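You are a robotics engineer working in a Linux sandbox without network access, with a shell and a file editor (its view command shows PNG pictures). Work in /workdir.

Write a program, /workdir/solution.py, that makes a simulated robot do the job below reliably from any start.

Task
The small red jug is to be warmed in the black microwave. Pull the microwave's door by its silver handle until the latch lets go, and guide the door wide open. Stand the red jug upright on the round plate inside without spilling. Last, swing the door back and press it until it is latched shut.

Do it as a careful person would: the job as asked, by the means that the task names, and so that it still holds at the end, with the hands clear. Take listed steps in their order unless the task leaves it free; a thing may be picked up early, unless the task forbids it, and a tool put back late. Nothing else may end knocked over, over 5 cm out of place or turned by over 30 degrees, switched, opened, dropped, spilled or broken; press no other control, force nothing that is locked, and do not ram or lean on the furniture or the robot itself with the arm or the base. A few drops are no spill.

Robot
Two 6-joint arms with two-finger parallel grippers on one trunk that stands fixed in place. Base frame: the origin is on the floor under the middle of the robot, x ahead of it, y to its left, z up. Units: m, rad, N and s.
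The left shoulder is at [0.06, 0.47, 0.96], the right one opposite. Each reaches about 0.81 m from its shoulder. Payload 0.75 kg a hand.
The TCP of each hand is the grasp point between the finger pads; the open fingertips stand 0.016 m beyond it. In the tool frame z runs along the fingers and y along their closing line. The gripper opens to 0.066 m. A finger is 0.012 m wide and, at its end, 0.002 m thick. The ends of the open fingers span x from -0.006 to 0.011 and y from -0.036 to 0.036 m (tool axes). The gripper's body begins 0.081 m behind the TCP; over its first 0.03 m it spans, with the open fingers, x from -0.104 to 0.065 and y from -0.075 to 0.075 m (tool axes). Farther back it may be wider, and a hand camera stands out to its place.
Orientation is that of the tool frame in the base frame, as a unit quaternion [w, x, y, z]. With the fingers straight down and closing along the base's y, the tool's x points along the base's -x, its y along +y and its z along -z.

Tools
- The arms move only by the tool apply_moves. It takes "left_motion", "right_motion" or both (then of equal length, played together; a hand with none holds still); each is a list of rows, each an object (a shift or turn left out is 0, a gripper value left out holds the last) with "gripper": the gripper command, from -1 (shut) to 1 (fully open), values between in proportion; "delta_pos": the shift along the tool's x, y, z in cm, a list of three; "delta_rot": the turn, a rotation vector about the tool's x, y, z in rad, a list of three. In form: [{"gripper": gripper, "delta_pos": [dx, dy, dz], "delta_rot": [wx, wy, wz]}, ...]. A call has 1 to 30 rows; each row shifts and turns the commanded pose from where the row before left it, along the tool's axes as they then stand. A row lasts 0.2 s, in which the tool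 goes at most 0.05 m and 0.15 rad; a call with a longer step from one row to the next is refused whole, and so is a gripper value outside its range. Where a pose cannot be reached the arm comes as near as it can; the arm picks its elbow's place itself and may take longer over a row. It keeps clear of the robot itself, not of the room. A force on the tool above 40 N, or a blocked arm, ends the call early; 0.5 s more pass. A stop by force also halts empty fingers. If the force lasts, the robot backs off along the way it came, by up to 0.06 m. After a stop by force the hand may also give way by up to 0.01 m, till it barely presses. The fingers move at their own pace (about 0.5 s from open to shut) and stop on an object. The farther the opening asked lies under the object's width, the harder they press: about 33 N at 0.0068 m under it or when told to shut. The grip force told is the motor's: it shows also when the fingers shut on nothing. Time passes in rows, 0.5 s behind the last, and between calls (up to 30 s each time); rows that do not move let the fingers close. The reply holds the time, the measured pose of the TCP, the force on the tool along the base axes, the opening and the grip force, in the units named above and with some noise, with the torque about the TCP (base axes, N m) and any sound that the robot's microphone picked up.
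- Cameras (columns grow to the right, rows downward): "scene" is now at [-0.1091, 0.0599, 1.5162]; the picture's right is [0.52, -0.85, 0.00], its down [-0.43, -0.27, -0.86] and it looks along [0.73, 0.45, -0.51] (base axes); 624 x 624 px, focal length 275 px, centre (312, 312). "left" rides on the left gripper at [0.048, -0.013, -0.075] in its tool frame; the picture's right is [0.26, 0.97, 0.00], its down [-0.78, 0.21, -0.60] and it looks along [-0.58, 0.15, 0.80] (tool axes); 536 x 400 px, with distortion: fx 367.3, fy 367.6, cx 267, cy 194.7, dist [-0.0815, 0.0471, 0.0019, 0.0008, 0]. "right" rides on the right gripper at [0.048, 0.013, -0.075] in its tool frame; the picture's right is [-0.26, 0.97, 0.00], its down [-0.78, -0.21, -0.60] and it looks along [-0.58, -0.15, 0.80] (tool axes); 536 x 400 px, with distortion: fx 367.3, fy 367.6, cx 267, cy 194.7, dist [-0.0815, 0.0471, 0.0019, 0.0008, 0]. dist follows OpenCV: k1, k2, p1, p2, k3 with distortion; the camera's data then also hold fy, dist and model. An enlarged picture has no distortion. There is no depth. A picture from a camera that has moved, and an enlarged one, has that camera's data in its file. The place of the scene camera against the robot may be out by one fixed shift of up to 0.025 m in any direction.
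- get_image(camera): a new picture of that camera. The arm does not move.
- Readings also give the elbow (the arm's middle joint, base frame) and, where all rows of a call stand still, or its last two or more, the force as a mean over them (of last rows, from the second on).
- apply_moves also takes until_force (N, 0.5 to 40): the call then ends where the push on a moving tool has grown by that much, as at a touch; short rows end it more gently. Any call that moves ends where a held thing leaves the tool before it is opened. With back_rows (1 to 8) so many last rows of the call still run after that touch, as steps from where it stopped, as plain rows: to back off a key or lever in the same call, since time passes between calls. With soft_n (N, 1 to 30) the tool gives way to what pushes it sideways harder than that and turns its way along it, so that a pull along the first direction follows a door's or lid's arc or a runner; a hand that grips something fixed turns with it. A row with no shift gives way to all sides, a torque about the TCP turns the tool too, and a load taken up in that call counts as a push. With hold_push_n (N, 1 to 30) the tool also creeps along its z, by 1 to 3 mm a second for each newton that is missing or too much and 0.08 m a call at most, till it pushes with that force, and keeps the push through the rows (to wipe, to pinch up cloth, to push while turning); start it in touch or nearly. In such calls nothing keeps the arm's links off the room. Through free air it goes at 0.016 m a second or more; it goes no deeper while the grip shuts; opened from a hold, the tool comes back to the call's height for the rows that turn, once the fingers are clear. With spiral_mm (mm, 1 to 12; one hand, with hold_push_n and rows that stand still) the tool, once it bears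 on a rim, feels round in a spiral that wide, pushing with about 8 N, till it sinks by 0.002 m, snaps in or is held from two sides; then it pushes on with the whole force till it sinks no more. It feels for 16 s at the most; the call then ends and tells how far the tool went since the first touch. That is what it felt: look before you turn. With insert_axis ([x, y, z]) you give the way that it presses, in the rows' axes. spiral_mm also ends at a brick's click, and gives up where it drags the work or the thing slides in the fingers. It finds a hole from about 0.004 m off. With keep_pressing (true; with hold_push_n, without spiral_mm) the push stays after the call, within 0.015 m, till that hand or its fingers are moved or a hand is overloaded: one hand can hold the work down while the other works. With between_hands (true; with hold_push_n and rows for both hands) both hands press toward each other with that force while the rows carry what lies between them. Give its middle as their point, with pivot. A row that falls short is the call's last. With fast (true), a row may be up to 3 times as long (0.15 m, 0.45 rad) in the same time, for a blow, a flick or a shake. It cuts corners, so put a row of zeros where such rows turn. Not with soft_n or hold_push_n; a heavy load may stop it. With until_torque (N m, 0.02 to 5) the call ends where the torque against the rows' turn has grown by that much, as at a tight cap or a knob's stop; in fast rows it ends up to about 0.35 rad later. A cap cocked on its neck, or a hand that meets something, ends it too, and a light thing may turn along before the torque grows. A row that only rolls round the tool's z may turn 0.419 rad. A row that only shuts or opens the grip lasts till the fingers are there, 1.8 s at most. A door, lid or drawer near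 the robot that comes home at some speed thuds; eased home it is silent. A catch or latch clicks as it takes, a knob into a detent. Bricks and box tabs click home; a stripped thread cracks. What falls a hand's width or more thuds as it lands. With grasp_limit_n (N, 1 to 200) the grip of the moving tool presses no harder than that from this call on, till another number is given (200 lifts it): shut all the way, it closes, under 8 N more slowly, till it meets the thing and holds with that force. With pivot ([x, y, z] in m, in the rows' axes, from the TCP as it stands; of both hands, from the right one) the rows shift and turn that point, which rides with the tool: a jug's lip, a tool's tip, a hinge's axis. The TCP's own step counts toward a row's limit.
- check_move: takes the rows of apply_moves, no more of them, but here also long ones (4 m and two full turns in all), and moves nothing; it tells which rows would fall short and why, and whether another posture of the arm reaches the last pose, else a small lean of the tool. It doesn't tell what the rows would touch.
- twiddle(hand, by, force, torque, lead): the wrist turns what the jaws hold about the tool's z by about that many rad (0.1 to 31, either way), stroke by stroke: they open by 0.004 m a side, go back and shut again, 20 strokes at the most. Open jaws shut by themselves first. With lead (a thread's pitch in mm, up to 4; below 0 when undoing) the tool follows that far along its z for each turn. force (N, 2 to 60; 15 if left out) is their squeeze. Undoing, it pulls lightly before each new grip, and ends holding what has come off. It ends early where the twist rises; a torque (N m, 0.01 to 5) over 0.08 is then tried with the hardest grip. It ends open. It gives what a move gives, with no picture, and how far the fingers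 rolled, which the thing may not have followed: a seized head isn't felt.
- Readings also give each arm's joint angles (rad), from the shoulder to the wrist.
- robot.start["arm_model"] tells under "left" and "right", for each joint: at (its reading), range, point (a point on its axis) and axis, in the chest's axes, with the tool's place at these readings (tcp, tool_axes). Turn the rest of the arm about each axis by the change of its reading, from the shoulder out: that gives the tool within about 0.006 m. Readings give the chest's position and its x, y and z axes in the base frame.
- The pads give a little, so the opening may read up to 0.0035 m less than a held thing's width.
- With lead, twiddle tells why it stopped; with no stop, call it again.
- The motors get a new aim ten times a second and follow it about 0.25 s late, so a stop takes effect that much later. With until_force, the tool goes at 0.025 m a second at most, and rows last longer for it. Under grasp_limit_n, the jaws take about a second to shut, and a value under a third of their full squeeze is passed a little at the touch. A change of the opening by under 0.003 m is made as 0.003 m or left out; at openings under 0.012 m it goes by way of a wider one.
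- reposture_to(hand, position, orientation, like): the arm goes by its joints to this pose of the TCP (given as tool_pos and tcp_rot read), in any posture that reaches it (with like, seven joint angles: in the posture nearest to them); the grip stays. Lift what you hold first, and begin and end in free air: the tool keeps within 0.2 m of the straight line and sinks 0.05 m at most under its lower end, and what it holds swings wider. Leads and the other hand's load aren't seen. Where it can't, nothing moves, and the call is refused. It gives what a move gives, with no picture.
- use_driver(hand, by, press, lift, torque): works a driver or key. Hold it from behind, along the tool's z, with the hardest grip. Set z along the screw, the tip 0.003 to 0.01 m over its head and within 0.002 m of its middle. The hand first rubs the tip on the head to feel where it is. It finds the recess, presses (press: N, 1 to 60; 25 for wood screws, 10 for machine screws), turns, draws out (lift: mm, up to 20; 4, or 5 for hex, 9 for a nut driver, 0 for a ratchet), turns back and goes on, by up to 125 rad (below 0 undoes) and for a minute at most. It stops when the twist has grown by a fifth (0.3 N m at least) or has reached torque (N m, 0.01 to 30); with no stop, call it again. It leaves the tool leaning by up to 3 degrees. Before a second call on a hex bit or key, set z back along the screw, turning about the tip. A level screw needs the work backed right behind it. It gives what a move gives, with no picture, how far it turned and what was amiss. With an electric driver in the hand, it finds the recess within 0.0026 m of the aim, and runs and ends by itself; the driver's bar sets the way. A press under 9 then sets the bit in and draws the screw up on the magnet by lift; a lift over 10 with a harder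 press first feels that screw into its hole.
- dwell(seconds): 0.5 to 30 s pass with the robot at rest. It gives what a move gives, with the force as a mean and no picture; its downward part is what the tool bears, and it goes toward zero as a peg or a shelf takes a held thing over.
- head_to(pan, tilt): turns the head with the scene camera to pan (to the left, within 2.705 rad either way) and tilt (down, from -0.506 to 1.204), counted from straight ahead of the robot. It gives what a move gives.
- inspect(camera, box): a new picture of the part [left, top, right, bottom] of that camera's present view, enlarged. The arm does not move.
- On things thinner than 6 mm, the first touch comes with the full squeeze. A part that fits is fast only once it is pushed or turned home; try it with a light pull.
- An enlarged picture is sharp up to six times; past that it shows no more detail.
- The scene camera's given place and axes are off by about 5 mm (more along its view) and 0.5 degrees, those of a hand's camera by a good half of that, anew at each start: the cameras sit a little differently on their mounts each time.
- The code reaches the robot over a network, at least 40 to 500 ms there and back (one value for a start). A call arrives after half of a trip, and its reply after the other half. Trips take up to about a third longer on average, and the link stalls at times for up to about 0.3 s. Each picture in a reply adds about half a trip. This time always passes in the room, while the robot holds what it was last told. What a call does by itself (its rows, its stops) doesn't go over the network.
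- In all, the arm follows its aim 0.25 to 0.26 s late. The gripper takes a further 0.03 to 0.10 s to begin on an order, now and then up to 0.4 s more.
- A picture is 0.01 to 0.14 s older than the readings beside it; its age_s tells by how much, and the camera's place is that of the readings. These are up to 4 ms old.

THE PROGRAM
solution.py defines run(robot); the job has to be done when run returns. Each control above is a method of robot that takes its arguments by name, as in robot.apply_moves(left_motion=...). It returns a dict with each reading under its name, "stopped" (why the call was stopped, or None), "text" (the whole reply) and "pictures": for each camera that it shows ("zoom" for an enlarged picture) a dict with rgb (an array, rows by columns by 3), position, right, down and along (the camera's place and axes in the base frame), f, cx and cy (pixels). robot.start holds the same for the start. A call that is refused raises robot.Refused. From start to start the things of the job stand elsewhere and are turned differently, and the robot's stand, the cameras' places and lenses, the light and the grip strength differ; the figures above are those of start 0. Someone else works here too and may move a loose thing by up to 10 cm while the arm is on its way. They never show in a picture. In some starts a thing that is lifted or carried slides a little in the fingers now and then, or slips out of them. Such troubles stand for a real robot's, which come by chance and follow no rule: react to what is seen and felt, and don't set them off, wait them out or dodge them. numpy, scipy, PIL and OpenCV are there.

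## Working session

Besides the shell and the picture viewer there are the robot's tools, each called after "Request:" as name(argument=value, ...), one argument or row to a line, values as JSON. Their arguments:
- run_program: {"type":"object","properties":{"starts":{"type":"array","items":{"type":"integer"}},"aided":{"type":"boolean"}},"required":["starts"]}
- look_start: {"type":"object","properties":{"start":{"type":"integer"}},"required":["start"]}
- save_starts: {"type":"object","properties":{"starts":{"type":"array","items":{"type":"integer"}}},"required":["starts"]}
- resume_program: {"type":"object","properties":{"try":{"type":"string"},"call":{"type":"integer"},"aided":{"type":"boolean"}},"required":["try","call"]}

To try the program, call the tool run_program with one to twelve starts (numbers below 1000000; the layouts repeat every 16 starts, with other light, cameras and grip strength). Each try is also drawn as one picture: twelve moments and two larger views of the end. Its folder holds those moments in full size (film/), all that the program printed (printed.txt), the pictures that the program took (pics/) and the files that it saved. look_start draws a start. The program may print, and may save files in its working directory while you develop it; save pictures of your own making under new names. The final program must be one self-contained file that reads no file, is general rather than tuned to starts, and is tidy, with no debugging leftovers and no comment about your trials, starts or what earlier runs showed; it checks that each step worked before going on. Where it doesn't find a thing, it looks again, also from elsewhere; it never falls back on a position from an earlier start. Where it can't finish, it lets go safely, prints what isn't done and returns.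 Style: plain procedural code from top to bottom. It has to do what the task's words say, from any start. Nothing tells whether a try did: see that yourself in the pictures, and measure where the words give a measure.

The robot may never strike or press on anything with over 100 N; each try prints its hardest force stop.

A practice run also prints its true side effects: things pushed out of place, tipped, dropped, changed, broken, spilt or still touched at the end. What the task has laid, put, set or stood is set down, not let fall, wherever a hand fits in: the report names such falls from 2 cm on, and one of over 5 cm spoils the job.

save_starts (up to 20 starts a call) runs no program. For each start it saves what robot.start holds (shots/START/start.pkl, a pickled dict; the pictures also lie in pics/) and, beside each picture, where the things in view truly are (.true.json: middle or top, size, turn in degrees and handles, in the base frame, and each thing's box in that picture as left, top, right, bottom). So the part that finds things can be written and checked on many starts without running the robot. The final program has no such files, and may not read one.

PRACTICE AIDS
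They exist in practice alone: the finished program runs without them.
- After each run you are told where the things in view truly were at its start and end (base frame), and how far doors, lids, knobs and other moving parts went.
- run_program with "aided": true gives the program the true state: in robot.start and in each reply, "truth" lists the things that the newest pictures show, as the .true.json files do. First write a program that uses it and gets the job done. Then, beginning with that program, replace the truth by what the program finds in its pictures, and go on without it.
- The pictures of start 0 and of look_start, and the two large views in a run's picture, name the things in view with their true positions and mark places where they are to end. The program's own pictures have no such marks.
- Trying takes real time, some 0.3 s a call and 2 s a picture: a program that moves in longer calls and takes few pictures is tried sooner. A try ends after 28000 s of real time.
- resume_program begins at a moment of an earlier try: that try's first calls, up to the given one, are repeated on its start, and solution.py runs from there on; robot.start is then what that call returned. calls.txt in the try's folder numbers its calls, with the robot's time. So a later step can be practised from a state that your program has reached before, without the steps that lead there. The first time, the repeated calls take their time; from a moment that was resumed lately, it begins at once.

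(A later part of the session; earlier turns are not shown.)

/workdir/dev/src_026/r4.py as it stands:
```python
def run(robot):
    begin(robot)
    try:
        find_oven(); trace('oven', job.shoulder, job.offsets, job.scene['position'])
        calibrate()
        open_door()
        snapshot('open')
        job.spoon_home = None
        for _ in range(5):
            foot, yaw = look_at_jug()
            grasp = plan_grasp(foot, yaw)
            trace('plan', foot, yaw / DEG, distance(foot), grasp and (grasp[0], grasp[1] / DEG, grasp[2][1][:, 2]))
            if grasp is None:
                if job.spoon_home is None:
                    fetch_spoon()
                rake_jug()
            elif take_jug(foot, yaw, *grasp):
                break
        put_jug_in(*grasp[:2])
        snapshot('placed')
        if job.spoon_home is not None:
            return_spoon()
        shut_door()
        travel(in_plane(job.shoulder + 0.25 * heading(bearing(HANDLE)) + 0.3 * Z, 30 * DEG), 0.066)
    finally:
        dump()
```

```bash
cd /workdir/dev/src; cat e_see.py f_oven.py g_door.py
```

```text
# ---------------------------------------------------------------- pictures

def project(cam, points):
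    d = np.asarray(points, float) - cam['position']
    depth = np.maximum(d @ cam['along'], 1e-3)
    x, y = d @ cam['right'] / depth, d @ cam['down'] / depth
    if 'dist' in cam:
        k1, k2, p1, p2, _ = cam['dist']
        r2 = np.minimum(x * x + y * y, 2.0)
        gain = 1 + k1 * r2 + k2 * r2 * r2
        x, y = (x * gain + 2 * p1 * x * y + p2 * (r2 + 2 * x * x),
                y * gain + 2 * p2 * x * y + p1 * (r2 + 2 * y * y))
    return np.stack([cam['cx'] + cam['f'] * x, cam['cy'] + cam.get('fy', cam['f']) * y], -1)


def point_at(cam, pixel, height):
    ray = cam['along'] + ((pixel[0] - cam['cx']) * cam['right'] + (pixel[1] - cam['cy']) * cam['down']) / cam['f']
    return cam['position'] + ray * (height - cam['position'][2]) / ray[2]


def carried(cam, shift, turn):
    axes = {key: turn @ cam[key] for key in ('right', 'down', 'along')}
    return {**cam, **axes, 'position': turn @ cam['position'] + shift}


def nudged(cam, change):
    turn = Rotation.from_rotvec(change[3:]).as_matrix()
    return carried(cam, cam['position'] - turn @ cam['position'] + change[:3], turn)


def relative(cam, pose):
    return carried(cam, -pose[0] @ pose[1], pose[1].T)


def frame_between(cam, same):
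    """The shift and turn that carry a camera to where the other one is."""
    turn = sum(np.outer(same[key], cam[key]) for key in ('right', 'down', 'along'))
    return same['position'] - turn @ cam['position'], turn


def hand_picture():
    """A picture of the hand's camera, with the joint readings it was taken at and its true place."""
    cam = job.robot.get_image(camera=job.hand)['pictures'][job.hand]
    q = joints_for(frame_between(job.mount, cam), read_joints(), job.read_shoulder, True)
    return {**cam, 'q': q, **carried(job.lens, *pose_of(q + job.offsets)), 'rgb': cam['rgb']}


def scene_zoom(cam, point, half):
    """The scene camera's enlarged picture round a point, which is given in cam's frame."""
    u, v = np.clip(project(cam, point), half, np.array(cam['rgb'].shape[1::-1]) - half).astype(int).tolist()
    return job.robot.inspect(camera='scene', box=[u - half, v - half, u + half, v + half])['pictures']['zoom']


def oven_zoom(point, half):
    return carried(scene_zoom(job.scene, point, half), *job.scene_frame)


def flat_view(cam, centre, across, down, half_size):
    """The picture of a plane, one pixel for each step across and down. Also, what of it is in view."""
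    a, b = np.meshgrid(*(np.arange(-half, half + 1) for half in half_size))
    pixels = (project(cam, centre + a[..., None] * across + b[..., None] * down) - 0.5).astype(np.float32)
    inside = np.all((pixels > 0) & (pixels < np.array(cam['rgb'].shape[1::-1]) - 1), axis=2)
    return cv2.remap(cam['rgb'], pixels, None, cv2.INTER_LINEAR, None, cv2.BORDER_REPLICATE), inside


def peak(score):
    """The best score, and its place from the middle to a fraction of a pixel."""
    row, col = np.unravel_index(np.argmax(score), score.shape)
    if not (0 < row < score.shape[0] - 1 and 0 < col < score.shape[1] - 1):
        return -1.0, np.zeros(2)
    near = np.array([score[row, col - 1:col + 2], score[row - 1:row + 2, col]])
    fraction = 0.5 * (near[:, 0] - near[:, 2]) / np.minimum(near @ [1, -2, 1], -1e-9)
    return score[row, col], fraction + [col - score.shape[1] // 2, row - score.shape[0] // 2]


def edge_directions(picture):
    smooth = cv2.GaussianBlur(picture.astype(np.float32), (0, 0), 1.0)
    gx, gy = (np.atleast_3d(cv2.Sobel(smooth, -1, *order)) / 8 for order in ((1, 0), (0, 1)))
    strength = (gx * gx + gy * gy).mean(2, keepdims=True)
    return np.dstack([(gx * gx - gy * gy).mean(2), (2 * gx * gy).mean(2)]) / (strength + 4)


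def find_outline(cam, outline, centre, across, down, reach, turns=(0.0,)):
    """Where a line drawing (in mm, along across and down) fits the edges best: score, place, turn."""
    half = np.abs(outline).max(0).astype(int) * 2 + 4
    stencil = np.zeros((*(2 * half[::-1] + 1), 2), np.float32)
    for start, end in zip(2 * outline + half, 2 * outline[1:] + half):
        angle = 2 * np.arctan2(*(end - start)[::-1])
        cv2.line(stencil, np.rint(start).astype(int), np.rint(end).astype(int), (-np.cos(angle), -np.sin(angle)))
    length = np.linalg.norm(stencil, axis=2).sum()
    stencil, found = cv2.GaussianBlur(stencil, (0, 0), 1.0), []
    for turn in turns:
        steps = 0.0005 * about('z', -turn)[:2, :2] @ [across, down]
        picture, inside = flat_view(cam, centre, *steps, half + 2 * np.array(reach))
        score, at = peak(cv2.matchTemplate(edge_directions(picture) * inside[..., None], stencil, cv2.TM_CCORR))
        found.append((score / length, centre + at @ steps, turn))
    return max(found, key=lambda fit: fit[0])


# ---------------------------------------------------------------- where the oven and the hand truly are

MARKS = {'clock': np.array([0, -0.4297, 1.1091]), 'time': np.array([0, -0.4312, 1.0684]),
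         'keys': np.array([0, -0.4308, 0.9302]), 'logo': np.array([0, -0.1794, 0.8972])}
# Places of the TCP with yaw, pitch and roll in degrees, from which the hand's camera sees the lettering.
VIEWS = [(-0.23, -0.43, 1.02, 5, 35, 0), (-0.28, -0.36, 1.04, -10, 45, 0), (-0.16, -0.18, 1.08, -50, 60, 0),
         (-0.14, -0.54, 0.97, 40, 30, 0), (-0.2, -0.54, 1.21, 15, 25, -80), (-0.16, -0.35, 1.04, -30, 45, 0),
         (-0.14, -0.44, 1.1, 5, 60, 0), (-0.14, -0.35, 0.93, -40, 10, 0), (-0.2, -0.34, 1.13, 5, 70, 40),
         (-0.24, -0.16, 1.04, 10, 15, 80), (-0.23, -0.44, 0.98, 35, 30, 40), (-0.12, -0.44, 1.06, 45, 30, 40),
         (-0.23, -0.33, 0.93, -45, 25, -40)]
# How far off the six joints, the shoulder's place and the camera's mount are likely to be.
LIKELY = np.r_[np.radians([3, 0.4, 0.5, 2, 1.5, 1.5]), 0.015, 0.015, 0.002, [0.004] * 3, [0.005] * 3]


def lettering(name):
    """The look of a mark on the oven's front, a pixel to the millimetre."""
    half_w, half_h = {'clock': (36, 15), 'time': (18, 10), 'keys': (38, 9), 'logo': (40, 11)}[name]
    x, y = np.meshgrid(np.arange(-half_w, half_w + 1.0), np.arange(-half_h, half_h + 1.0))

    def bar(at, w, h):
        return np.clip(w + 0.5 - abs(x - at), 0, 1) * np.clip(h + 0.5 - abs(y), 0, 1)

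    zeros = sum((np.hypot((x - at) / 7.5, y / 11) < 1) * (np.hypot((x - at) / 3, y / 7.5) > 1) for at in (-22, 7, 23))
    ink = {'clock': zeros + bar(-7.5, 2, 8) * (abs(y) > 2), 'time': bar(0, 9.5, 3),
           'keys': bar(-22, 6.5, 2) + bar(22, 9, 2.5), 'logo': bar(0, 32, 4)}[name]
    return cv2.GaussianBlur(ink.astype(np.float32), (0, 0), 1.2)


def find_mark(cam, name, reach):
    """The pixel at which a mark shows, or None."""
    ink = lettering(name)
    half = np.array(ink.shape[::-1]) // 2
    picture, _ = flat_view(cam, MARKS[name], -0.001 * Y, -0.001 * Z, half + reach)
    white = cv2.GaussianBlur(picture.min(2).astype(np.float32), (0, 0), 1.2)
    grain = np.random.default_rng(0).normal(0, 2, white.shape).astype(np.float32)
    score, at = peak(cv2.matchTemplate(white + grain, ink, cv2.TM_CCOEFF_NORMED))
    place = MARKS[name] - 0.001 * np.array([0, *at])
    whole = flat_view(cam, place, -0.001 * Y, -0.001 * Z, half - 3)[1].all()
    return project(cam, place) if whole and score > (0.85 if name == 'logo' else 0.75) else None


def mark_misses(cam, seen):
    places = np.array([MARKS[name] for name in seen])
    grain = np.hypot(0.0005 * cam['f'] / np.linalg.norm(places - cam['position'], axis=1), 0.4)
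    return ((project(cam, places) - list(seen.values())) / grain[:, None]).ravel()


def find_marks(cam, likely):
    """The marks that a picture shows, the camera's place as they tell it, and how badly they agree."""
    fitted, seen, cost = cam, {}, np.inf
    for name, reach in (('clock', 70), ('time', 7), ('keys', 25), ('logo', 35), *((name, 4) for name in MARKS)):
        seen[name] = find_mark(fitted, name, reach)
        if seen[name] is None:
            del seen[name]
        if 'clock' not in seen:
            return {}, cam, np.inf
        fit = least_squares(lambda x: np.r_[mark_misses(nudged(cam, x * likely), seen), x], np.zeros(6))
        fitted, cost = nudged(cam, fit.x * likely), fit.cost
    return seen, fitted, cost


def spot_oven(scene):
    """The shift and turn from the scene camera's given frame to the oven's, found by its lit clock."""
    red, green, blue = cv2.split(scene['rgb'].astype(np.float32))
    dark_round = cv2.blur((scene['rgb'].max(2) < 110).astype(np.float32), (31, 31))
    glow = cv2.GaussianBlur(np.maximum(np.minimum(green, blue) - red, 0) * (blue > 150), (0, 0), 4) * dark_round ** 2
    for _ in range(3):
        pixel = cv2.minMaxLoc(glow)[3]
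        cv2.circle(glow, pixel, 30, 0, -1)
        clock = point_at(scene, pixel, MARKS['clock'][2])
        zoom, fits = scene_zoom(scene, clock - 0.08 * Z, 125), []
        for yaw in np.arctan2(clock[1], clock[0]) + np.arange(-50, 51, 10) * DEG:
            cam = carried(zoom, MARKS['clock'] - about('z', -yaw) @ clock, about('z', -yaw))
            seen, fitted, cost = find_marks(cam, np.array([0.1, 0.1, 0.012, 0.008, 0.008, 0.15]))
            if len(seen) >= 3 and 'logo' in seen and cost < 25:
                fits.append((cost - 25 * len(seen), frame_between(zoom, fitted)))
        if fits:
            return min(fits, key=lambda fit: fit[0])[1]
    return None


def take_arm(hand):
    job.hand = hand
    job.read_shoulder = np.array([0.06, 0.47 if hand == 'left' else -0.47, 0.96])
    job.shoulder, job.offsets, job.trim = job.read_shoulder, np.zeros(6), np.zeros((2, 6))
    job.lens = job.mount = relative({**job.robot.start['pictures'][hand], 'rgb': None}, read_pose(job.robot.start))
    start_afresh()


def find_oven():
    """Fold both arms out of the view, find the oven and take the arm that is nearer to it."""
    for hand, waist in (('left', 1.2), ('right', -1.2)):
        take_arm(hand)
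        folded = np.array([waist, -0.4, 1.3, 0, 1.9, 0])
        follow(joint_ramp(job.q, np.r_[job.q[0], folded[1:]], folded), 0.04, 0.066)
    pan, tilt = job.reply['head pan, tilt']
    for turn, nod in ((0, 0), (0.25, 0.1), (-0.25, 0.1), (0.9, 0), (-0.9, 0)):
        job.robot.head_to(pan=pan + turn, tilt=tilt + nod)
        scene = job.robot.get_image(camera='scene')['pictures']['scene']
        job.scene_frame = spot_oven(scene)
        if job.scene_frame is not None:
            break
    require(job.scene_frame is not None, "the microwave wasn't found")
    shift, turn = job.scene_frame
    job.scene = carried(scene, shift, turn)
    take_arm('left' if (MARKS['logo'] - shift) @ turn[:, 1] > 0 else 'right')
    job.offsets[0] = np.arctan2(turn[1, 0], turn[0, 0])
    job.base_axes = about('z', job.offsets[0])
    job.shoulder = np.r_[(turn @ job.read_shoulder + shift)[:2], job.read_shoulder[2]]
    job.q += job.offsets


def find_fingertips(cam):
    """Pairs of the open fingers' tips, in the tool's axes, and the pixels at which they show."""
    cam, tips = {**job.mount, 'rgb': cam['rgb']}, []
    for side in (-1, 1):
        tip = np.array([0.0025, 0.033 * side, FINGERTIP])
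        slant = abs(tip[1] - cam['position'][1]) / 0.065
        score, place, _ = find_outline(cam, np.array([[11, -2], [0.5, -5], [0, 5], [9 * slant, 14]]),
                                       tip, side * Y, -X, (10, 10))
        if score > 0.6:
            tips.append((tip, project(cam, place)))
    return tips


def calibrate():
    """Fit the errors of the joints and of the hand's camera to its views of the fingers and the oven."""
    first, views, tips, errors = np.r_[job.offsets, job.shoulder, np.zeros(6)], [], [], np.zeros(15)

    def misses(errors):
        offsets, shoulder, change = np.split(first + errors * LIKELY, [6, 9])
        lens = nudged(job.mount, change)
        return np.concatenate([mark_misses(carried(lens, *pose_of(q + offsets, shoulder)), seen) for q, seen in views]
                              + [(project(lens, tip) - pixel) / 1.2 for tip, pixel in tips] + [errors])

    for *place, yaw, pitch, roll in VIEWS:
        pose = np.array(place), facing(yaw * DEG, pitch * DEG, roll * DEG)
        q = solve(pose)
        if len(views) == 6 or q is None or abs(q[4]) < 0.35 or abs(q[3]) > 1.25 or clearance(q) < 0.04:
            continue
        follow(route(q), 0.04)
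        cam = hand_picture()
        seen, _, cost = find_marks(cam, np.array([0.015] * 3 + [0.04] * 3))
        trace('view', place, list(seen), cost, cam=cam, seen=seen)
        if len(seen) < 2 or cost > 15:
            continue
        views.append((cam['q'], seen))
        errors = adopt(first, least_squares(misses, errors).x)
    require(len(views) >= 3, "the hand's camera didn't see the microwave's front")
    for yaw, pitch in ((0, 20), (-20, 15), (20, 25)):
        yaw = bearing([0.3, -0.3]) + yaw * DEG
        place = job.shoulder + 0.45 * heading(yaw) + 0.36 * Z
        travel((place, facing(yaw, pitch * DEG)))
        cam = hand_picture()
        tips += find_fingertips(cam)
        trace('tips', len(tips), cam=cam)
        if len({tip[1] for tip, _ in tips}) == 2:
            break
    fit = least_squares(misses, errors, loss='soft_l1', f_scale=2)
    adopt(first, fit.x)
    trace('calibrated', fit.cost, np.degrees(fit.x[:6] * LIKELY[:6]), job.shoulder, fit.x[9:] * LIKELY[9:], fit.fun.round(1))
    require(len(tips) >= 2 and fit.cost < 100, "the pictures of the hand's camera don't agree")


def adopt(first, errors):
    offsets, job.shoulder, change = np.split(first + errors * LIKELY, [6, 9])
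    job.q, job.offsets, job.lens = job.q + offsets - job.offsets, offsets, nudged(job.mount, change)
    return errors


# ---------------------------------------------------------------- the door

HANDLE, HANDLE_WIDTH = np.array([-0.038, -0.347, 1.04]), (0.007, 0.02)


def handle_pose(angle, swing=None):
    """The hand on the handle. It may roll round the bar, from one slant to the door to another."""
    wide, pitch, first, last = swing or job.swing
    return about('z', -angle) @ HANDLE, facing(first + (last - first) * angle / wide - angle, pitch)


def door_arc(start, end):
    return [handle_pose(angle) for angle in np.linspace(start, end, int(abs(end - start) / (3 * DEG)) + 2)]


def swing_is_free(swing):
    q = solve(backed(handle_pose(0, swing), 0.05))
    for angle in np.linspace(0, swing[0], 13):
        path = None if q is None else joint_path(q, [handle_pose(angle, swing)])
        if path is None or abs(path[-1][4]) < 0.3 or clearance(path[-1], 0.012, DOOR[:1], angle) < 0.003:
            return False
        q = path[-1]
    return joint_path(q, [backed(handle_pose(swing[0], swing), 0.05)]) is not None


def plan_swing():
    slants = sorted(((first, last) for first in range(-30, 41, 10) for last in range(first, 101, 10)),
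                    key=lambda pair: abs(pair[0] - 20) + abs(pair[1] - 40))
    for wide in (92, 86, 80):
        for pitch in (45, 30, 15):
            for first, last in slants:
                swing = tuple(np.radians([wide, pitch, first, last]))
                if swing_is_free(swing):
                    return swing
    require(False, "the arm can't follow the door")


def take_handle():
    pose = handle_pose(job.door)
    travel(backed(pose, 0.05), 0.045)
    caught = settle(0.003) and reach(pose, pace=0.012) and shut_on(*HANDLE_WIDTH)
    trace('handle', job.door / DEG, width(), true_pose()[0] - pose[0])
    return caught


def leave_handle():
    if holds(*HANDLE_WIDTH):
        job.door = max(door_angle(), 0.0)
    glide(backed(let_go(0.035), 0.055), pace=0.012)


def door_angle():
    place = true_pose()[0]
    return wrap(np.arctan2(HANDLE[1], HANDLE[0]) - np.arctan2(place[1], place[0]))


def open_door():
    """Pull the handle till the latch lets go, more briskly where it is stiff, and guide the door open."""
    job.swing = plan_swing()
    trace('swing', np.degrees(job.swing))
    for pace in (0.005, 0.01, 0.015, 0.015):
        if take_handle():
            if job.door < 3 * DEG:
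                glide(*door_arc(job.door, 10 * DEG), pace=pace)
                trace('pulled', door_angle() / DEG, width(), job.heard, job.reply[job.hand + '_ft_force'])
            if holds(*HANDLE_WIDTH) and door_angle() > 3 * DEG:
                glide(*door_arc(max(door_angle(), 10 * DEG), job.swing[0]), pace=0.018)
            trace('swung', door_angle() / DEG, width(), job.heard, job.reply[job.hand + '_ft_force'], true_pose()[0] - handle_pose(door_angle())[0])
        leave_handle()
        if job.door > job.swing[0] - 5 * DEG:
            return
    require(False, "the door didn't open")


def shut_door():
    """Swing the door back and press it till its latch clicks, with a run-up where it is stiff."""
    for pace, depths in ((0.004, np.arange(0, 0.03, 0.004)), (0.01, [0.02]), (0.015, [0.03])):
        job.heard = ''
        if take_handle():
            glide(*door_arc(job.door, 7 * DEG), pace=0.018)
            for depth in depths:
                arc = door_arc(7 * DEG, 0) if depth == depths[0] else []
                free = glide(*arc, moved(handle_pose(0), depth * X), pace=pace)
                trace('press', depth, door_angle() / DEG, width(), job.heard, job.reply[job.hand + '_ft_force'])
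                if 'click' in job.heard or not free:
                    break
        leave_handle()
        if 'click' in job.heard and job.door < 2 * DEG:
            return
    require(False, "the door didn't latch")
```

```bash
cd /workdir/dev/src; cat h_findjug.py i_carry.py j_drawer.py
```

```text
# ---------------------------------------------------------------- seeing the jug

JUG_RADIUS, JUG_HEIGHT = 0.026, 0.065
# The middle line of its handle: how far out from the jug's axis, and how high.
JUG_HANDLE = np.array([[0.025, 0.056], [0.049, 0.056], [0.057, 0.052], [0.06, 0.044], [0.06, 0.032],
                       [0.057, 0.024], [0.049, 0.0205], [0.025, 0.0205]])


def jug_edges():
    """Points of the red body's outline with outward normals, along a view, across it and up."""
    edges = [[0, side * np.interp(z, [0, 0.025], [0.0235, JUG_RADIUS]), z, 0, side, 0]
             for side in (-1, 1) for z in np.linspace(0.004, 0.05, 12)]
    for angle in np.linspace(-1, 1, 7):
        edges.append([*(-0.0235 * heading(angle)), 0, 0, -1])
        edges.append([*(-JUG_RADIUS * heading(angle) + 0.062 * Z), 0, 0, 1])
    return np.hsplit(np.array(edges), 2)


def redness(picture):
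    red, green, _ = cv2.split(picture.astype(np.float32))
    return np.clip((red - green) / (red + green + 40) / 0.25, 0, 1)


def view_axes(cam, feet):
    ray = (feet - cam['position']) * [1, 1, 0]
    far = np.linalg.norm(ray, axis=-1, keepdims=True)
    across = np.cross(Z, ray / far) / np.sqrt(1 - np.minimum(JUG_RADIUS / far, 0.8) ** 2)
    return np.stack([ray / far, across, np.broadcast_to(Z, ray.shape)], -2)


def fit_jug(cam, guess, reach):
    """The middle of the jug's foot, within reach of the guess and at its height; None if it isn't there."""
    points, normals = jug_edges()
    layers = np.dstack([redness(cam['rgb']), cam['rgb'].astype(np.float32) / 255])
    scale = cam['f'] / np.linalg.norm(guess - cam['position'])
    for step in (0.005, 0.002, 0.0006)[reach < 0.02:]:
        shifts = np.mgrid[-3 * reach:3 * reach:2 * step, -reach:reach:step, 0:1].reshape(3, -1).T
        feet = guess + shifts[np.hypot(*shifts.T[:2]) < max(reach, 0.02)] @ view_axes(cam, guess)
        smooth = cv2.GaussianBlur(layers, (0, 0), max(0.6 * step * scale, 0.8))
        pixels = np.array([project(cam, feet[:, None] + (points + side * step * normals) @ view_axes(cam, feet)) - 0.5
                           for side in (-1, 1)], np.float32)
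        inner, outer = (cv2.remap(smooth, spots, None, cv2.INTER_LINEAR) for spots in pixels)
        shown = np.all((pixels > 0) & (pixels < np.array(smooth.shape[1::-1]) - 1), axis=(0, 3))
        weight = shown / np.maximum(shown.sum(1, keepdims=True), len(points) / 2)
        score = ((inner - outer)[..., 0] * weight).sum(1)
        if step == 0.002 and score.max() < 0.25:
            return None
        if step < 0.005:
            score = 0.3 * score + (np.sqrt(np.linalg.norm((inner - outer)[..., 1:], axis=2)) * weight).sum(1)
        guess, reach = feet[score.argmax()], 3 * step
    return guess


def body_points(foot, margin):
    return np.array([foot + (JUG_RADIUS + margin) * heading(angle) + z * Z
                     for angle in np.arange(24) * 15 * DEG for z in (0, 0.062 + 3 * margin)])


def handle_scores(cam, foot, yaws):
    """For each yaw, how much red beside the body the handle would explain."""
    along, across, _ = view_axes(cam, foot)
    middle, far = foot + 0.035 * Z, (foot - cam['position']) @ along
    picture, inside = flat_view(cam, middle, 0.0005 * across, -0.0005 * Z, (160, 110))

    def drawn(points):
        rays = points - cam['position']
        flat = cam['position'] + rays * far / (rays @ along)[:, None] - middle
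        return np.rint(np.c_[flat @ across, -flat[:, 2]] / 0.0005 + [160, 110]).astype(np.int32)

    gain = (redness(picture) - 0.45) * inside
    cv2.fillConvexPoly(gain, cv2.convexHull(drawn(body_points(foot, 0.0015))), 0)
    scores = []
    for yaw in yaws:
        line = drawn(foot + JUG_HANDLE @ [heading(yaw), Z])
        thickness = int(19 * far / (far + 0.05 * heading(yaw) @ along))
        scores.append(gain[cv2.polylines(np.zeros(gain.shape, np.uint8), [line], False, 1, thickness) > 0].sum())
    return np.array(scores) / 1000


def jug_likeness(foot, yaw):
    """How well, from 0 to 1, the red in the hand's picture covers a jug that stands there."""
    cam, handle = hand_picture(), foot + JUG_HANDLE @ [heading(yaw), Z]
    scale = cam['f'] / ((handle.mean(0) - cam['position']) @ cam['along'])
    shape = np.zeros(cam['rgb'].shape[:2], np.uint8)
    cv2.fillConvexPoly(shape, cv2.convexHull(project(cam, body_points(foot, 0.0)).astype(np.int32)), 1)
    cv2.polylines(shape, [project(cam, handle).astype(np.int32)], False, 1, int(0.0095 * scale))
    red = (redness(cam['rgb']) > 0.5) & (cv2.distanceTransform(1 - shape, cv2.DIST_L2, 3) < 0.025 * scale)
    trace('like', (red & shape).sum() / max((red | shape).sum(), 1), cam=cam, foot=foot, yaw=yaw)
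    return (red & shape).sum() / max((red | shape).sum(), 1)


def in_sight(foot):
    """Whether the arm keeps out of the scene camera's view of a jug that stands there."""
    centres, radii = balls(job.q, 0.066)
    ray, offsets = foot + 0.03 * Z - job.scene['position'], centres - job.scene['position']
    share = offsets @ ray / (ray @ ray)
    return np.all(np.linalg.norm(offsets - np.outer(share, ray), axis=1) > radii + 0.045 * share)


def find_jug():
    """The scene camera's picture of the oven's top, and the foot of the jug on it."""
    middle = np.array([0.17, -0.26, OVEN_TOP])
    half = int(0.32 * job.scene['f'] / np.linalg.norm(middle - job.scene['position']))
    outward = 1 if job.hand == 'left' else -1
    for aside in (0.0, 0.3, 0.7, -0.7):
        if aside:
            travel(in_plane(job.shoulder + 0.3 * heading(bearing(middle) + outward * aside) + 0.32 * Z, 24 * DEG))
        cam = oven_zoom(middle + 0.03 * Z, half)
        foot = fit_jug(cam, middle, 0.27)
        trace('jug', foot, foot is not None and in_sight(foot), cam=cam)
        if foot is not None and in_sight(foot):
            job.jug_box = [foot - [0.07, 0.07, 0.0], foot + [0.07, 0.07, JUG_HEIGHT]]
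            return cam, foot
    require(False, "the jug wasn't found")


def jug_ahead(foot, leeway):
    """The hand's picture, and the foot set right to the side by it; None if the jug isn't within the leeway."""
    cam = hand_picture()
    seen, (along, across, _) = fit_jug(cam, foot, leeway), view_axes(cam, foot)
    far = (foot - cam['position']) @ along
    trace('ahead', None if seen is None else view_axes(cam, foot) @ (seen - foot), cam=cam, foot=foot)
    if seen is None or abs((seen - foot) @ across) > leeway or abs((seen - foot) @ along) > leeway + 0.06 * far:
        return cam, None
    return cam, foot + (seen - foot) @ across * across


def look_at_jug():
    """The jug's foot and the yaw of its handle, as both cameras see them."""
    for _ in range(4):
        scene, foot = find_jug()
        back = max(0.15, distance(foot) - 0.6)
        travel(in_plane(foot - back * heading(bearing(foot)) + 0.09 * Z, 28 * DEG), 0.066)
        cam, seen = jug_ahead(foot, 0.012)
        if seen is not None:
            yaws = np.arange(0, 360, 3) * DEG
            return seen, yaws[(handle_scores(scene, foot, yaws) + handle_scores(cam, seen, yaws)).argmax()]
    require(False, "the jug wasn't seen by both cameras")


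# ---------------------------------------------------------------- carrying the jug

# How high on the jug to grip, the pitch, and the angles of its handle to the fingers that this allows.
# Between 45 and 105 degrees one finger passes through the handle.
GRASPS = ((0.04, 21, ((0, 105), (157, 180))), (0.047, 15, ((0, 45), (157, 180))))
JUG_WIDTH = 0.04, 0.056


def lifted(pose):
    return moved(backed(pose, 0.008), 0.01 * Z)


def raised(pose):
    """The pose at the height for carrying, drawn back only as far as the arm's reach asks for."""
    top = moved(pose, 0.035 * Z)
    while span(top) > 0.595:
        top = moved(top, -0.002 * heading(bearing(top[0])))
    return top


def plan_grasp(foot, yaw):
    """The height on the jug, the pitch and the pose of the best grasp; None if the jug is too far."""
    found = []
    for height, pitch, spans in GRASPS:
        for turn in np.arange(-45, 46, 3):
            angle = abs(wrap(yaw - bearing(foot) - turn * DEG)) / DEG
            pose = foot + height * Z, facing(bearing(foot) + turn * DEG, pitch * DEG)
            q = solve(lifted(pose))
            path = None if q is None else joint_path(q, [pose, backed(pose, 0.1)])
            if path is None or not any(low <= angle <= high for low, high in spans):
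                continue
            if abs(turn) <= 3 or min(q[4] for q in path) > 0.25:
                hindrance = np.interp(angle, [20, 45, 105, 157, 175], [0, 15, 90, 35, 10])
                found.append((hindrance + 0.7 * abs(turn) + 21 - pitch, height, pitch * DEG, pose))
    return min(found, key=lambda grasp: grasp[0])[1:] if found else None


def take_jug(foot, yaw, pose, likeness):
    """Grip the jug and lift it. False, with the hand open and clear, if it has moved or didn't come along."""
    travel(backed(pose, 0.1), 0.066)
    settle(0.003)
    if jug_likeness(foot, yaw) < likeness:
        return False
    reach(backed(pose, 0.045), pace=0.015)
    if jug_likeness(foot, yaw) > likeness and glide(pose, pace=0.008):
        settle()
        trace('at jug', true_pose()[0] - pose[0], cam=hand_picture())
        hold([foot + 0.055 * Z, foot + 0.045 * heading(yaw) + 0.055 * Z], [0.03, 0.022])
        if shut_on(*JUG_WIDTH) and carry([lifted(pose), raised(pose)], 0.006) and holds(*JUG_WIDTH):
            job.jug_box = NOWHERE
            trace('lifted', width(), true_pose()[0] - pose[0], cam=hand_picture())
            return True
        trace('missed', width(), true_pose()[0] - pose[0], cam=hand_picture())
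        if holds(*JUG_WIDTH):
            touch_down(pose, 0.006)
    glide(backed(let_go(0.066), 0.1), pace=0.01)
    return False


def plan_carry(height, pitch):
    """A spot on the plate, the way to the oven's mouth and the way in; None if there is no free way.

    The jug goes in as high as the roof allows, since it may have slid down in the fingers.
    """
    start, low = pose_of(job.q)[0], PLATE[2] + height + 0.021
    drawn = start - 0.06 * heading(bearing(start))
    middle = PLATE - 0.025 * heading(bearing(PLATE))
    for shift in sorted(np.mgrid[-0.04:0.001:0.02, -0.06:0.061:0.02, 0:1].reshape(3, -1).T, key=np.linalg.norm):
        end = np.r_[(middle + shift)[:2], low]
        for side in PLATE[1] + np.array([0, 0.03, -0.03, 0.06, -0.06]):
            mouth, inner = np.array([-0.075, side, low + 0.02]), end - 0.075 * heading(bearing(end))
            to_mouth = [in_plane(drawn, pitch)] + plane_line([drawn, np.r_[mouth[:2], start[2]], mouth], pitch)
            way_in = plane_line([mouth, inner - 0.04 * heading(bearing(end)) + 0.012 * Z, inner, end], pitch)
            path = joint_path(job.q, to_mouth + way_in)
            if path is not None and all(clearance(q, 0.052) > 0.009 for q in path[:10:-3]):
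                return middle + shift, to_mouth, way_in
    return None


def put_jug_in(height, pitch, pose):
    """Carry the jug to the plate and stand it there. False if it had to go back to the pose, or was lost."""
    plan, start = plan_carry(height, pitch), pose_of(job.q)
    spot, to_mouth, way_in = plan or (None, [], [])
    trace('carry', spot, to_mouth[-1:])
    if plan and carry(to_mouth, 0.018) and holds(*JUG_WIDTH):
        settle(0.003)
        trace('mouth', width(), true_pose()[0] - to_mouth[-1][0], cam=hand_picture())
        if carry(way_in, 0.012) and holds(*JUG_WIDTH):
            trace('inside', width(), true_pose()[0] - way_in[-1][0], cam=hand_picture())
            touch_down(in_plane(spot + height * Z, pitch), 0.018)
            rest = let_go(0.066)
            trace('released', true_pose()[0] - spot - height * Z)
            way_out = [step for step in way_in[::-1] if distance(step[0]) < distance(spot) - 0.074]
            glide(backed(rest, 0.03), way_out[0], pace=0.012)
            seen = any(jug_ahead(np.r_[rest[0][:2], PLATE[2]], leeway)[1] is not None for leeway in (0.018, 0.05))
            carry(way_out + to_mouth[-1:], 0.02)
            require(seen, "the jug isn't seen standing on the plate")
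            return True
    carry(way_in[::-1] + to_mouth[::-1] + [start], 0.012)
    if holds(*JUG_WIDTH):
        touch_down(pose, 0.018)
    glide(backed(let_go(0.066), 0.1), pace=0.01)
    require(plan, 'the arm has no free way to the plate')
    return False


# ---------------------------------------------------------------- the cutlery drawer

SHUT_PULL, DRAWER_OUT = np.array([-0.084, -0.233, 0.744]), 0.235


def find_pull():
    """The middle of the brass pull of the drawer under the oven."""
    guess = SHUT_PULL - job.drawer * X
    bar = np.pad(np.full((15, 121), 1 / (15 * 121), np.float32), 10)
    for aside in (0.0, -0.8, 0.25):
        if aside:
            travel(in_plane(job.shoulder + 0.35 * heading(bearing(guess) + aside) + 0.35 * Z, 20 * DEG))
        picture, _ = flat_view(oven_zoom(guess, 70), guess, -0.001 * Y, -0.001 * X, (130, 90))
        red, _, blue = cv2.split(picture.astype(np.float32))
        brass = np.clip(4 * (red - blue) / (red + blue + 20), 0, 1)
        score, at = peak(cv2.matchTemplate(brass, bar, cv2.TM_CCOEFF))
        trace('pull', score, at, picture=picture)
        if score > 0.3:
            return guess - 0.001 * np.array([at[1], at[0], 0])
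    require(False, "the drawer's pull wasn't found")


def pull_pose(pull, out):
    """The hand on the pull, one finger behind it; it stands steeper the nearer the drawer comes."""
    place, axes = in_plane(np.r_[SHUT_PULL[0] - out, pull[1:]], (40 + 175 * out) * DEG)
    closing = np.cross(axes[:, 2], Y)
    closing /= -np.sign(closing @ axes[:, 0]) * np.linalg.norm(closing)
    return place, np.c_[np.cross(closing, axes[:, 2]), closing, axes[:, 2]]


def slide_drawer(out):
    """Take the drawer by its pull, ease it to that far out and let go."""
    for _ in range(3):
        pull = find_pull()
        job.drawer = SHUT_PULL[0] - pull[0]
        if abs(job.drawer - out) < (0.015 if out else 0.007):
            return
        pose = pull_pose(pull, job.drawer)
        travel(backed(pose, 0.14), 0.034)
        if reach(backed(pose, 0.03)) and reach(pose, pace=0.008) and shut_on(0.004, 0.016):
            trace('on pull', width(), true_pose()[0] - pose[0])
            glide(*[pull_pose(pull, stop) for stop in np.linspace(job.drawer, out, 13)[1:-1]])
            for beyond in np.arange(0.004, 0.021, 0.004):
                before = true_pose()[0][0]
                free = glide(pull_pose(pull, out + (beyond if out else -beyond)), pace=0.005)
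                job.drawer = SHUT_PULL[0] - true_pose()[0][0]
                trace('slid', beyond, job.drawer, width(), job.reply[job.hand + '_ft_force'], job.heard)
                if not free or (job.drawer > out - 0.004 if out else true_pose()[0][0] - before < 0.0012):
                    break
        glide(backed(let_go(0.03), 0.14), pace=0.015)
    require(False, "the drawer didn't slide")
```

```bash
cd /workdir/dev/src; cat k_spoon.py m_run.py r4.py x_log.py
```

```text
# ---------------------------------------------------------------- a spoon, to draw the jug within reach

SPOON_LENGTH, SPOON_WIDTH, DRAWER_FLOOR = 0.194, (0.004, 0.016), 0.695
# Its outline from above, in mm from its middle.
SPOON = np.array([[-97, 6.5], *[[66 - 31 * np.cos(a), 19.5 * np.sin(a)] for a in np.linspace(0.13, 6.15, 19)],
                  [-97, -6.5], [-97, 6.5]])
# The two holds on its handle: how far from the end the fingertips are, and their pitch.
FROM_ABOVE, FROM_BEHIND = (0.074, 71 * DEG), (0.026, 16 * DEG)
# A spoon is given by the place of its handle's end, on what it lies on, and its yaw.
# Here it lies beside the oven with its handle over the sideboard's edge.
SPOON_REST = np.array([-0.12, -0.473, COUNTER_TOP]), -26 * DEG
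RAKE_PITCH, RAKE_HEIGHT, CROOK = 24 * DEG, 0.028, 0.11


def spoon_pose(spoon, depth, pitch):
    axes = facing(spoon[1], pitch)
    return spoon[0] + depth * heading(spoon[1]) - FINGERTIP * axes[:, 2], axes


def in_drawer(spoon):
    return spoon[0][2] < COUNTER_TOP - 0.05


def find_spoon(guess):
    """Look for a spoon near the guess with the hand's camera, from one place after another."""
    end, yaw = guess
    along, across, pitch = heading(yaw), heading(yaw + np.pi / 2), (108 if in_drawer(guess) else 78) * DEG
    for height, aside in ((0.13, 0.0), (0.11, 0.03), (0.11, -0.03)):
        axes = facing(yaw, pitch)
        travel((end + 0.08 * along + aside * across - height * facing(yaw, pitch - 35 * DEG)[:, 2] + 0.03 * Z, axes), 0.066)
        cam = hand_picture()
        score, middle, turn = find_outline(cam, SPOON, end + SPOON_LENGTH / 2 * along + 0.003 * Z, along, across,
                                           (25, 30), np.arange(-9, 9.1, 1.5) * DEG)
        found = middle - SPOON_LENGTH / 2 * heading(yaw + turn) - 0.003 * Z, yaw + turn
        trace('spoon', score, found[0], found[1] / DEG, cam=cam)
        if score > 0.4:
            return found
    require(False, "no spoon was found")


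def lift_spoon(spoon, pose):
    """Grip the spoon and lift it. False, with the hand open, if it wasn't caught or slipped out."""
    shut_on(*SPOON_WIDTH)
    trace('spoon gripped', width(), true_pose()[0] - pose[0], cam=hand_picture())
    hold([spoon[0] + far * heading(spoon[1]) + 0.012 * Z for far in (0.09, 0.13, 0.17)], [0.01, 0.01, 0.02])
    carry([moved(pose, 0.04 * Z)], 0.01)
    trace('spoon lifted', width(), cam=hand_picture())
    if holds(*SPOON_WIDTH):
        return True
    let_go(0.03)
    return False


def above(spoon):
    """The hand over a spoon: out of the drawer, or back from the oven's side."""
    shift = 0.17 * Z if in_drawer(spoon) else 0.04 * Z - 0.06 * heading(spoon[1])
    return moved(spoon_pose(spoon, *FROM_ABOVE), shift)


def way_out(spoon):
    """From a spoon's place in the drawer to above the drawer, turned so that its bowl clears the sideboard."""
    place, axes = spoon_pose(spoon, *FROM_ABOVE)
    return [(place + 0.045 * Z, axes), (place + 0.07 * Z - 0.005 * X, facing(-30 * DEG, FROM_ABOVE[1])),
            (place + 0.11 * Z - 0.03 * X, facing(-40 * DEG, FROM_ABOVE[1])),
            (place + 0.2 * Z - 0.04 * X, facing(-40 * DEG, FROM_ABOVE[1]))]


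def pick_spoon(spoon):
    """Take a spoon from above, looking for it anew after each miss. Gives where it lay."""
    for _ in range(4):
        pose = spoon_pose(spoon, *FROM_ABOVE)
        travel(above(spoon), 0.03)
        reach(moved(pose, 0.03 * Z), moved(pose, 0.012 * Z))
        touch_down(pose, 0.006)
        if lift_spoon(spoon, pose):
            return spoon
        glide(above(spoon))
        spoon = find_spoon(spoon)
    require(False, "the spoon couldn't be picked up")


def move_spoon(spoon, way, goal):
    """Carry the spoon along the way and lay it at the goal, or else where it lay."""
    arrived = carry(way, 0.015)
    if not arrived:
        carry(way[::-1], 0.015)
    trace('carried', width(), cam=hand_picture())
    held, end = holds(*SPOON_WIDTH), goal if arrived else spoon
    pose = spoon_pose(end, *FROM_ABOVE)
    reach(moved(pose, 0.03 * Z), moved(pose, 0.015 * Z), pace=0.012)
    touch_down(pose, 0.009)
    let_go(0.028)
    glide(moved(pose, 0.03 * Z), above(end))
    require(arrived and held, "the spoon didn't get to its place")


def fetch_spoon():
    """Take a spoon from the drawer and lay it where it can be taken from behind."""
    slide_drawer(DRAWER_OUT)
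    job.spoon_home = find_spoon((np.array([-job.drawer, -0.27, DRAWER_FLOOR]), 0.0))
    snapshot('drawer')
    spoon = pick_spoon(job.spoon_home)
    move_spoon(spoon, way_out(spoon) + [above(SPOON_REST)], SPOON_REST)
    job.spoon_out = True
    snapshot('staged')


def return_spoon():
    spoon = pick_spoon(find_spoon(SPOON_REST))
    move_spoon(spoon, [above(spoon)] + way_out(job.spoon_home)[::-1], job.spoon_home)
    snapshot('returned')


def rake_pose(angle, far, lift):
    """The hand with the crook between the spoon's bowl and stem at that bearing and distance."""
    place = job.shoulder * [1, 1, 0] + (far - CROOK) * heading(angle)
    height = OVEN_TOP + RAKE_HEIGHT + lift + FINGERTIP * np.sin(RAKE_PITCH)
    return in_plane(place + height * Z, RAKE_PITCH)


def plan_stroke(foot, yaws):
    """Poses that slide the spoon in beside the jug, sweep it inward with the jug in its crook and draw it out."""
    far, angle, strokes = distance(foot), bearing(foot), []
    wrist_height = rake_pose(0, 0.6, 0.008)[0][2] + HAND * np.sin(RAKE_PITCH) - job.shoulder[2]
    longest = np.sqrt((LONGEST - 0.002) ** 2 - wrist_height ** 2) + HAND * np.cos(RAKE_PITCH) + CROOK
    first = min(far + 0.006, longest)
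    wait = 1.5 * max(far + 0.006 - first, 0.0)
    for side in (1, -1):
        for last in np.arange(0.66, min(first, far) - 0.015, 0.005):
            swept = (wait + 1.75 * (first - last)) / ((first + last) / 2)
            end = job.shoulder + last * heading(angle + side * swept)
            if end[0] > 0.075 and -0.44 < end[1] < -0.06:
                handle = max(-side * 0.066 * np.sin(yaw - angle) for yaw in yaws)
                strokes.append((last, handle, side, swept))
                break
    require(strokes, 'there is no room to draw the jug nearer')
    last, handle, side, swept = min(strokes)
    lane = angle - side * (max(handle, JUG_RADIUS) + 0.042) / far
    touch = angle - side * 0.03 / far
    turns = np.linspace(wait / far, swept, 8)
    clear = touch + side * (swept - 0.06 / last)
    trace('stroke', far, first, last, side, swept / DEG, handle)
    return ([rake_pose(lane, min(first, far) - 0.16, 0.04), rake_pose(lane, first - 0.04, 0.015), rake_pose(lane, first, 0.008)],
            [rake_pose(touch, first, 0.003)]
            + [rake_pose(touch + side * turn, r, 0) for turn, r in zip(turns, np.linspace(first, last, 8))],
            [rake_pose(clear, last + 0.015, 0.008), rake_pose(clear, last - 0.03, 0.1), rake_pose(clear, last - 0.12, 0.1)])


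def behind(spoon, back, up):
    return moved(spoon_pose(spoon, *FROM_BEHIND), (up + 0.0015) * Z - back * heading(spoon[1]))


def take_rake():
    """Take the spoon from behind."""
    spoon = SPOON_REST
    for _ in range(4):
        spoon = find_spoon(spoon)
        travel(behind(spoon, 0.06, 0.03), 0.036)
        reach(behind(spoon, 0.04, 0.0), pace=0.01)
        glide(behind(spoon, 0.0, 0.0), pace=0.01)
        settle(0.001)
        caught = lift_spoon(spoon, behind(spoon, 0.0, 0.0))
        glide(behind(spoon, 0.15, 0.06), pace=0.012)
        if caught:
            snapshot('armed')
            return
    require(False, "the spoon couldn't be picked up")


def lay_rake():
    travel(behind(SPOON_REST, 0.15, 0.06))
    reach(behind(SPOON_REST, 0.0, 0.03), behind(SPOON_REST, 0.0, 0.004), pace=0.012)
    glide(behind(SPOON_REST, 0.0, 0.0), pace=0.004)
    trace('laid', width(), true_pose()[0] - behind(SPOON_REST, 0.0, 0.0)[0], cam=hand_picture())
    let_go(0.036)
    glide(behind(SPOON_REST, 0.04, 0.0), behind(SPOON_REST, 0.06, 0.03))
    snapshot('raked')


def rake_jug():
    """Draw the jug nearer, stroke by stroke."""
    for _ in range(7):
        require(holds(*SPOON_WIDTH), 'the spoon was lost')
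        cam, foot = find_jug()
        if distance(foot) < 0.685:
            return
        yaws = np.arange(0, 360, 6) * DEG
        scores = handle_scores(cam, foot, yaws)
        way_in, sweep, way_back = plan_stroke(foot, yaws[scores > scores.max() - 0.15])
        travel(way_in[0])
        settle(0.003)
        if jug_ahead(foot, 0.012)[1] is not None:
            if glide(*way_in[1:], pace=0.015):
                settle(0.002)
                trace('lane', true_pose()[0] - way_in[-1][0], cam=oven_zoom(foot, 60))
                carry(sweep, 0.008)
                trace('swept', true_pose()[0] - sweep[-1][0], cam=oven_zoom(foot, 100))
                carry(way_back, 0.015)
            else:
                carry(way_in[::-1], 0.015)


# ---------------------------------------------------------------- the job

def load_jug():
    for attempt in range(7):
        foot, yaw = look_at_jug()
        grasp = plan_grasp(foot, yaw)
        trace('plan', foot, yaw / DEG, distance(foot), grasp and (grasp[0], grasp[1] / DEG, grasp[2][1][:, 2]))
        if grasp is None:
            if not job.spoon_out:
                fetch_spoon()
            take_rake()
            try:
                rake_jug()
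            finally:
                lay_rake()
        elif take_jug(foot, yaw, grasp[2], 0.65 - 0.03 * attempt) and put_jug_in(*grasp):
            snapshot('placed')
            return
    require(False, "the jug couldn't be picked up")


def withdraw():
    travel(in_plane(job.shoulder + 0.25 * heading(bearing(HANDLE)) + 0.3 * Z, 30 * DEG), 0.066)


def done(what, step, *values):
    """Do a step of the job, or tell why it isn't done."""
    try:
        step(*values)
    except (RuntimeError, job.robot.Refused) as trouble:
        print(f'Not done: {what} ({trouble}).')
        trace('FAILED', what, trouble)
        return False
    return True


def do_job(robot):
    job.robot, job.reply, job.heard = robot, robot.start, ''
    job.door, job.drawer, job.spoon_out, job.load = 0.0, 0.0, False, np.zeros((0, 4))
    job.jug_box = [[0.0, -0.489, OVEN_TOP], [0.36, 0.0, OVEN_TOP + JUG_HEIGHT]]
    if not done('the whole job', find_oven):
        return
    trace('oven', job.shoulder, job.offsets, job.scene['position'])
    if done('the whole job', calibrate) and done('the whole job', open_door):
        snapshot('open')
        finish()
    done('drawing the hand back', withdraw)


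def finish():
    loaded = done('standing the jug on the plate and latching the door', load_jug)
    if job.spoon_out:
        done('putting the spoon back', return_spoon)
    if job.drawer > 0.007:
        done('shutting the drawer', slide_drawer, 0.0)
    if loaded:
        done('latching the door', shut_door)
def run(robot):
    try:
        do_job(robot)
    finally:
        dump()


import pickle, base64, zlib
np.set_printoptions(precision=4, suppress=True, linewidth=250)
LOG = []
def trace(tag, *shown, **more):
    LOG.append(dict(tag=tag, shown=shown, clock=job.reply.get('clock'), truth=job.reply.get('truth'), **more))
    open('trace.txt', 'a').write(' '.join(['%.0f' % job.reply.get('clock', 0), tag] + [('%.4g' % s if isinstance(s, float) else str(s)) for s in shown]) + '\n')
def snapshot(tag):
    state = {k: v for k, v in vars(job).items() if k not in ('robot', 'reply')}
    state['scene'] = {**job.scene, 'rgb': np.zeros((624, 624, 0))}
    pickle.dump(state, open('state_%s.pkl' % tag, 'wb'))
    trace('snapshot ' + tag)
def dump():
    for l in LOG:
        if 'cam' in l: l['cam'] = {**l['cam'], 'rgb': cv2.imencode('.jpg', l['cam']['rgb'], [1, 97])[1]}
    pickle.dump(LOG, open('log.pkl', 'wb'))
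def begin(robot):
    job.robot, job.reply, job.heard = robot, robot.start, ''
    job.door, job.drawer, job.spoon_out, job.load = 0.0, 0.0, False, np.zeros((0, 4))
    job.jug_box = [[0.0, -0.489, OVEN_TOP], [0.36, 0.0, 1.22]]
def record():
    q = read_joints()
    LOG.append(dict(tag='move', clock=job.reply.get('clock'), w=width(), text=job.reply['text'][:300], goal=job.q - job.offsets, qm=q, qc=joints_for(job.aim, q, job.read_shoulder, True), F=job.reply[job.hand + '_ft_force'], M=job.reply.get(job.hand + '_moment'), shoulder=job.read_shoulder))
def width():
    return job.reply[job.hand + '_width'], job.reply[job.hand + '_grip_force']
```

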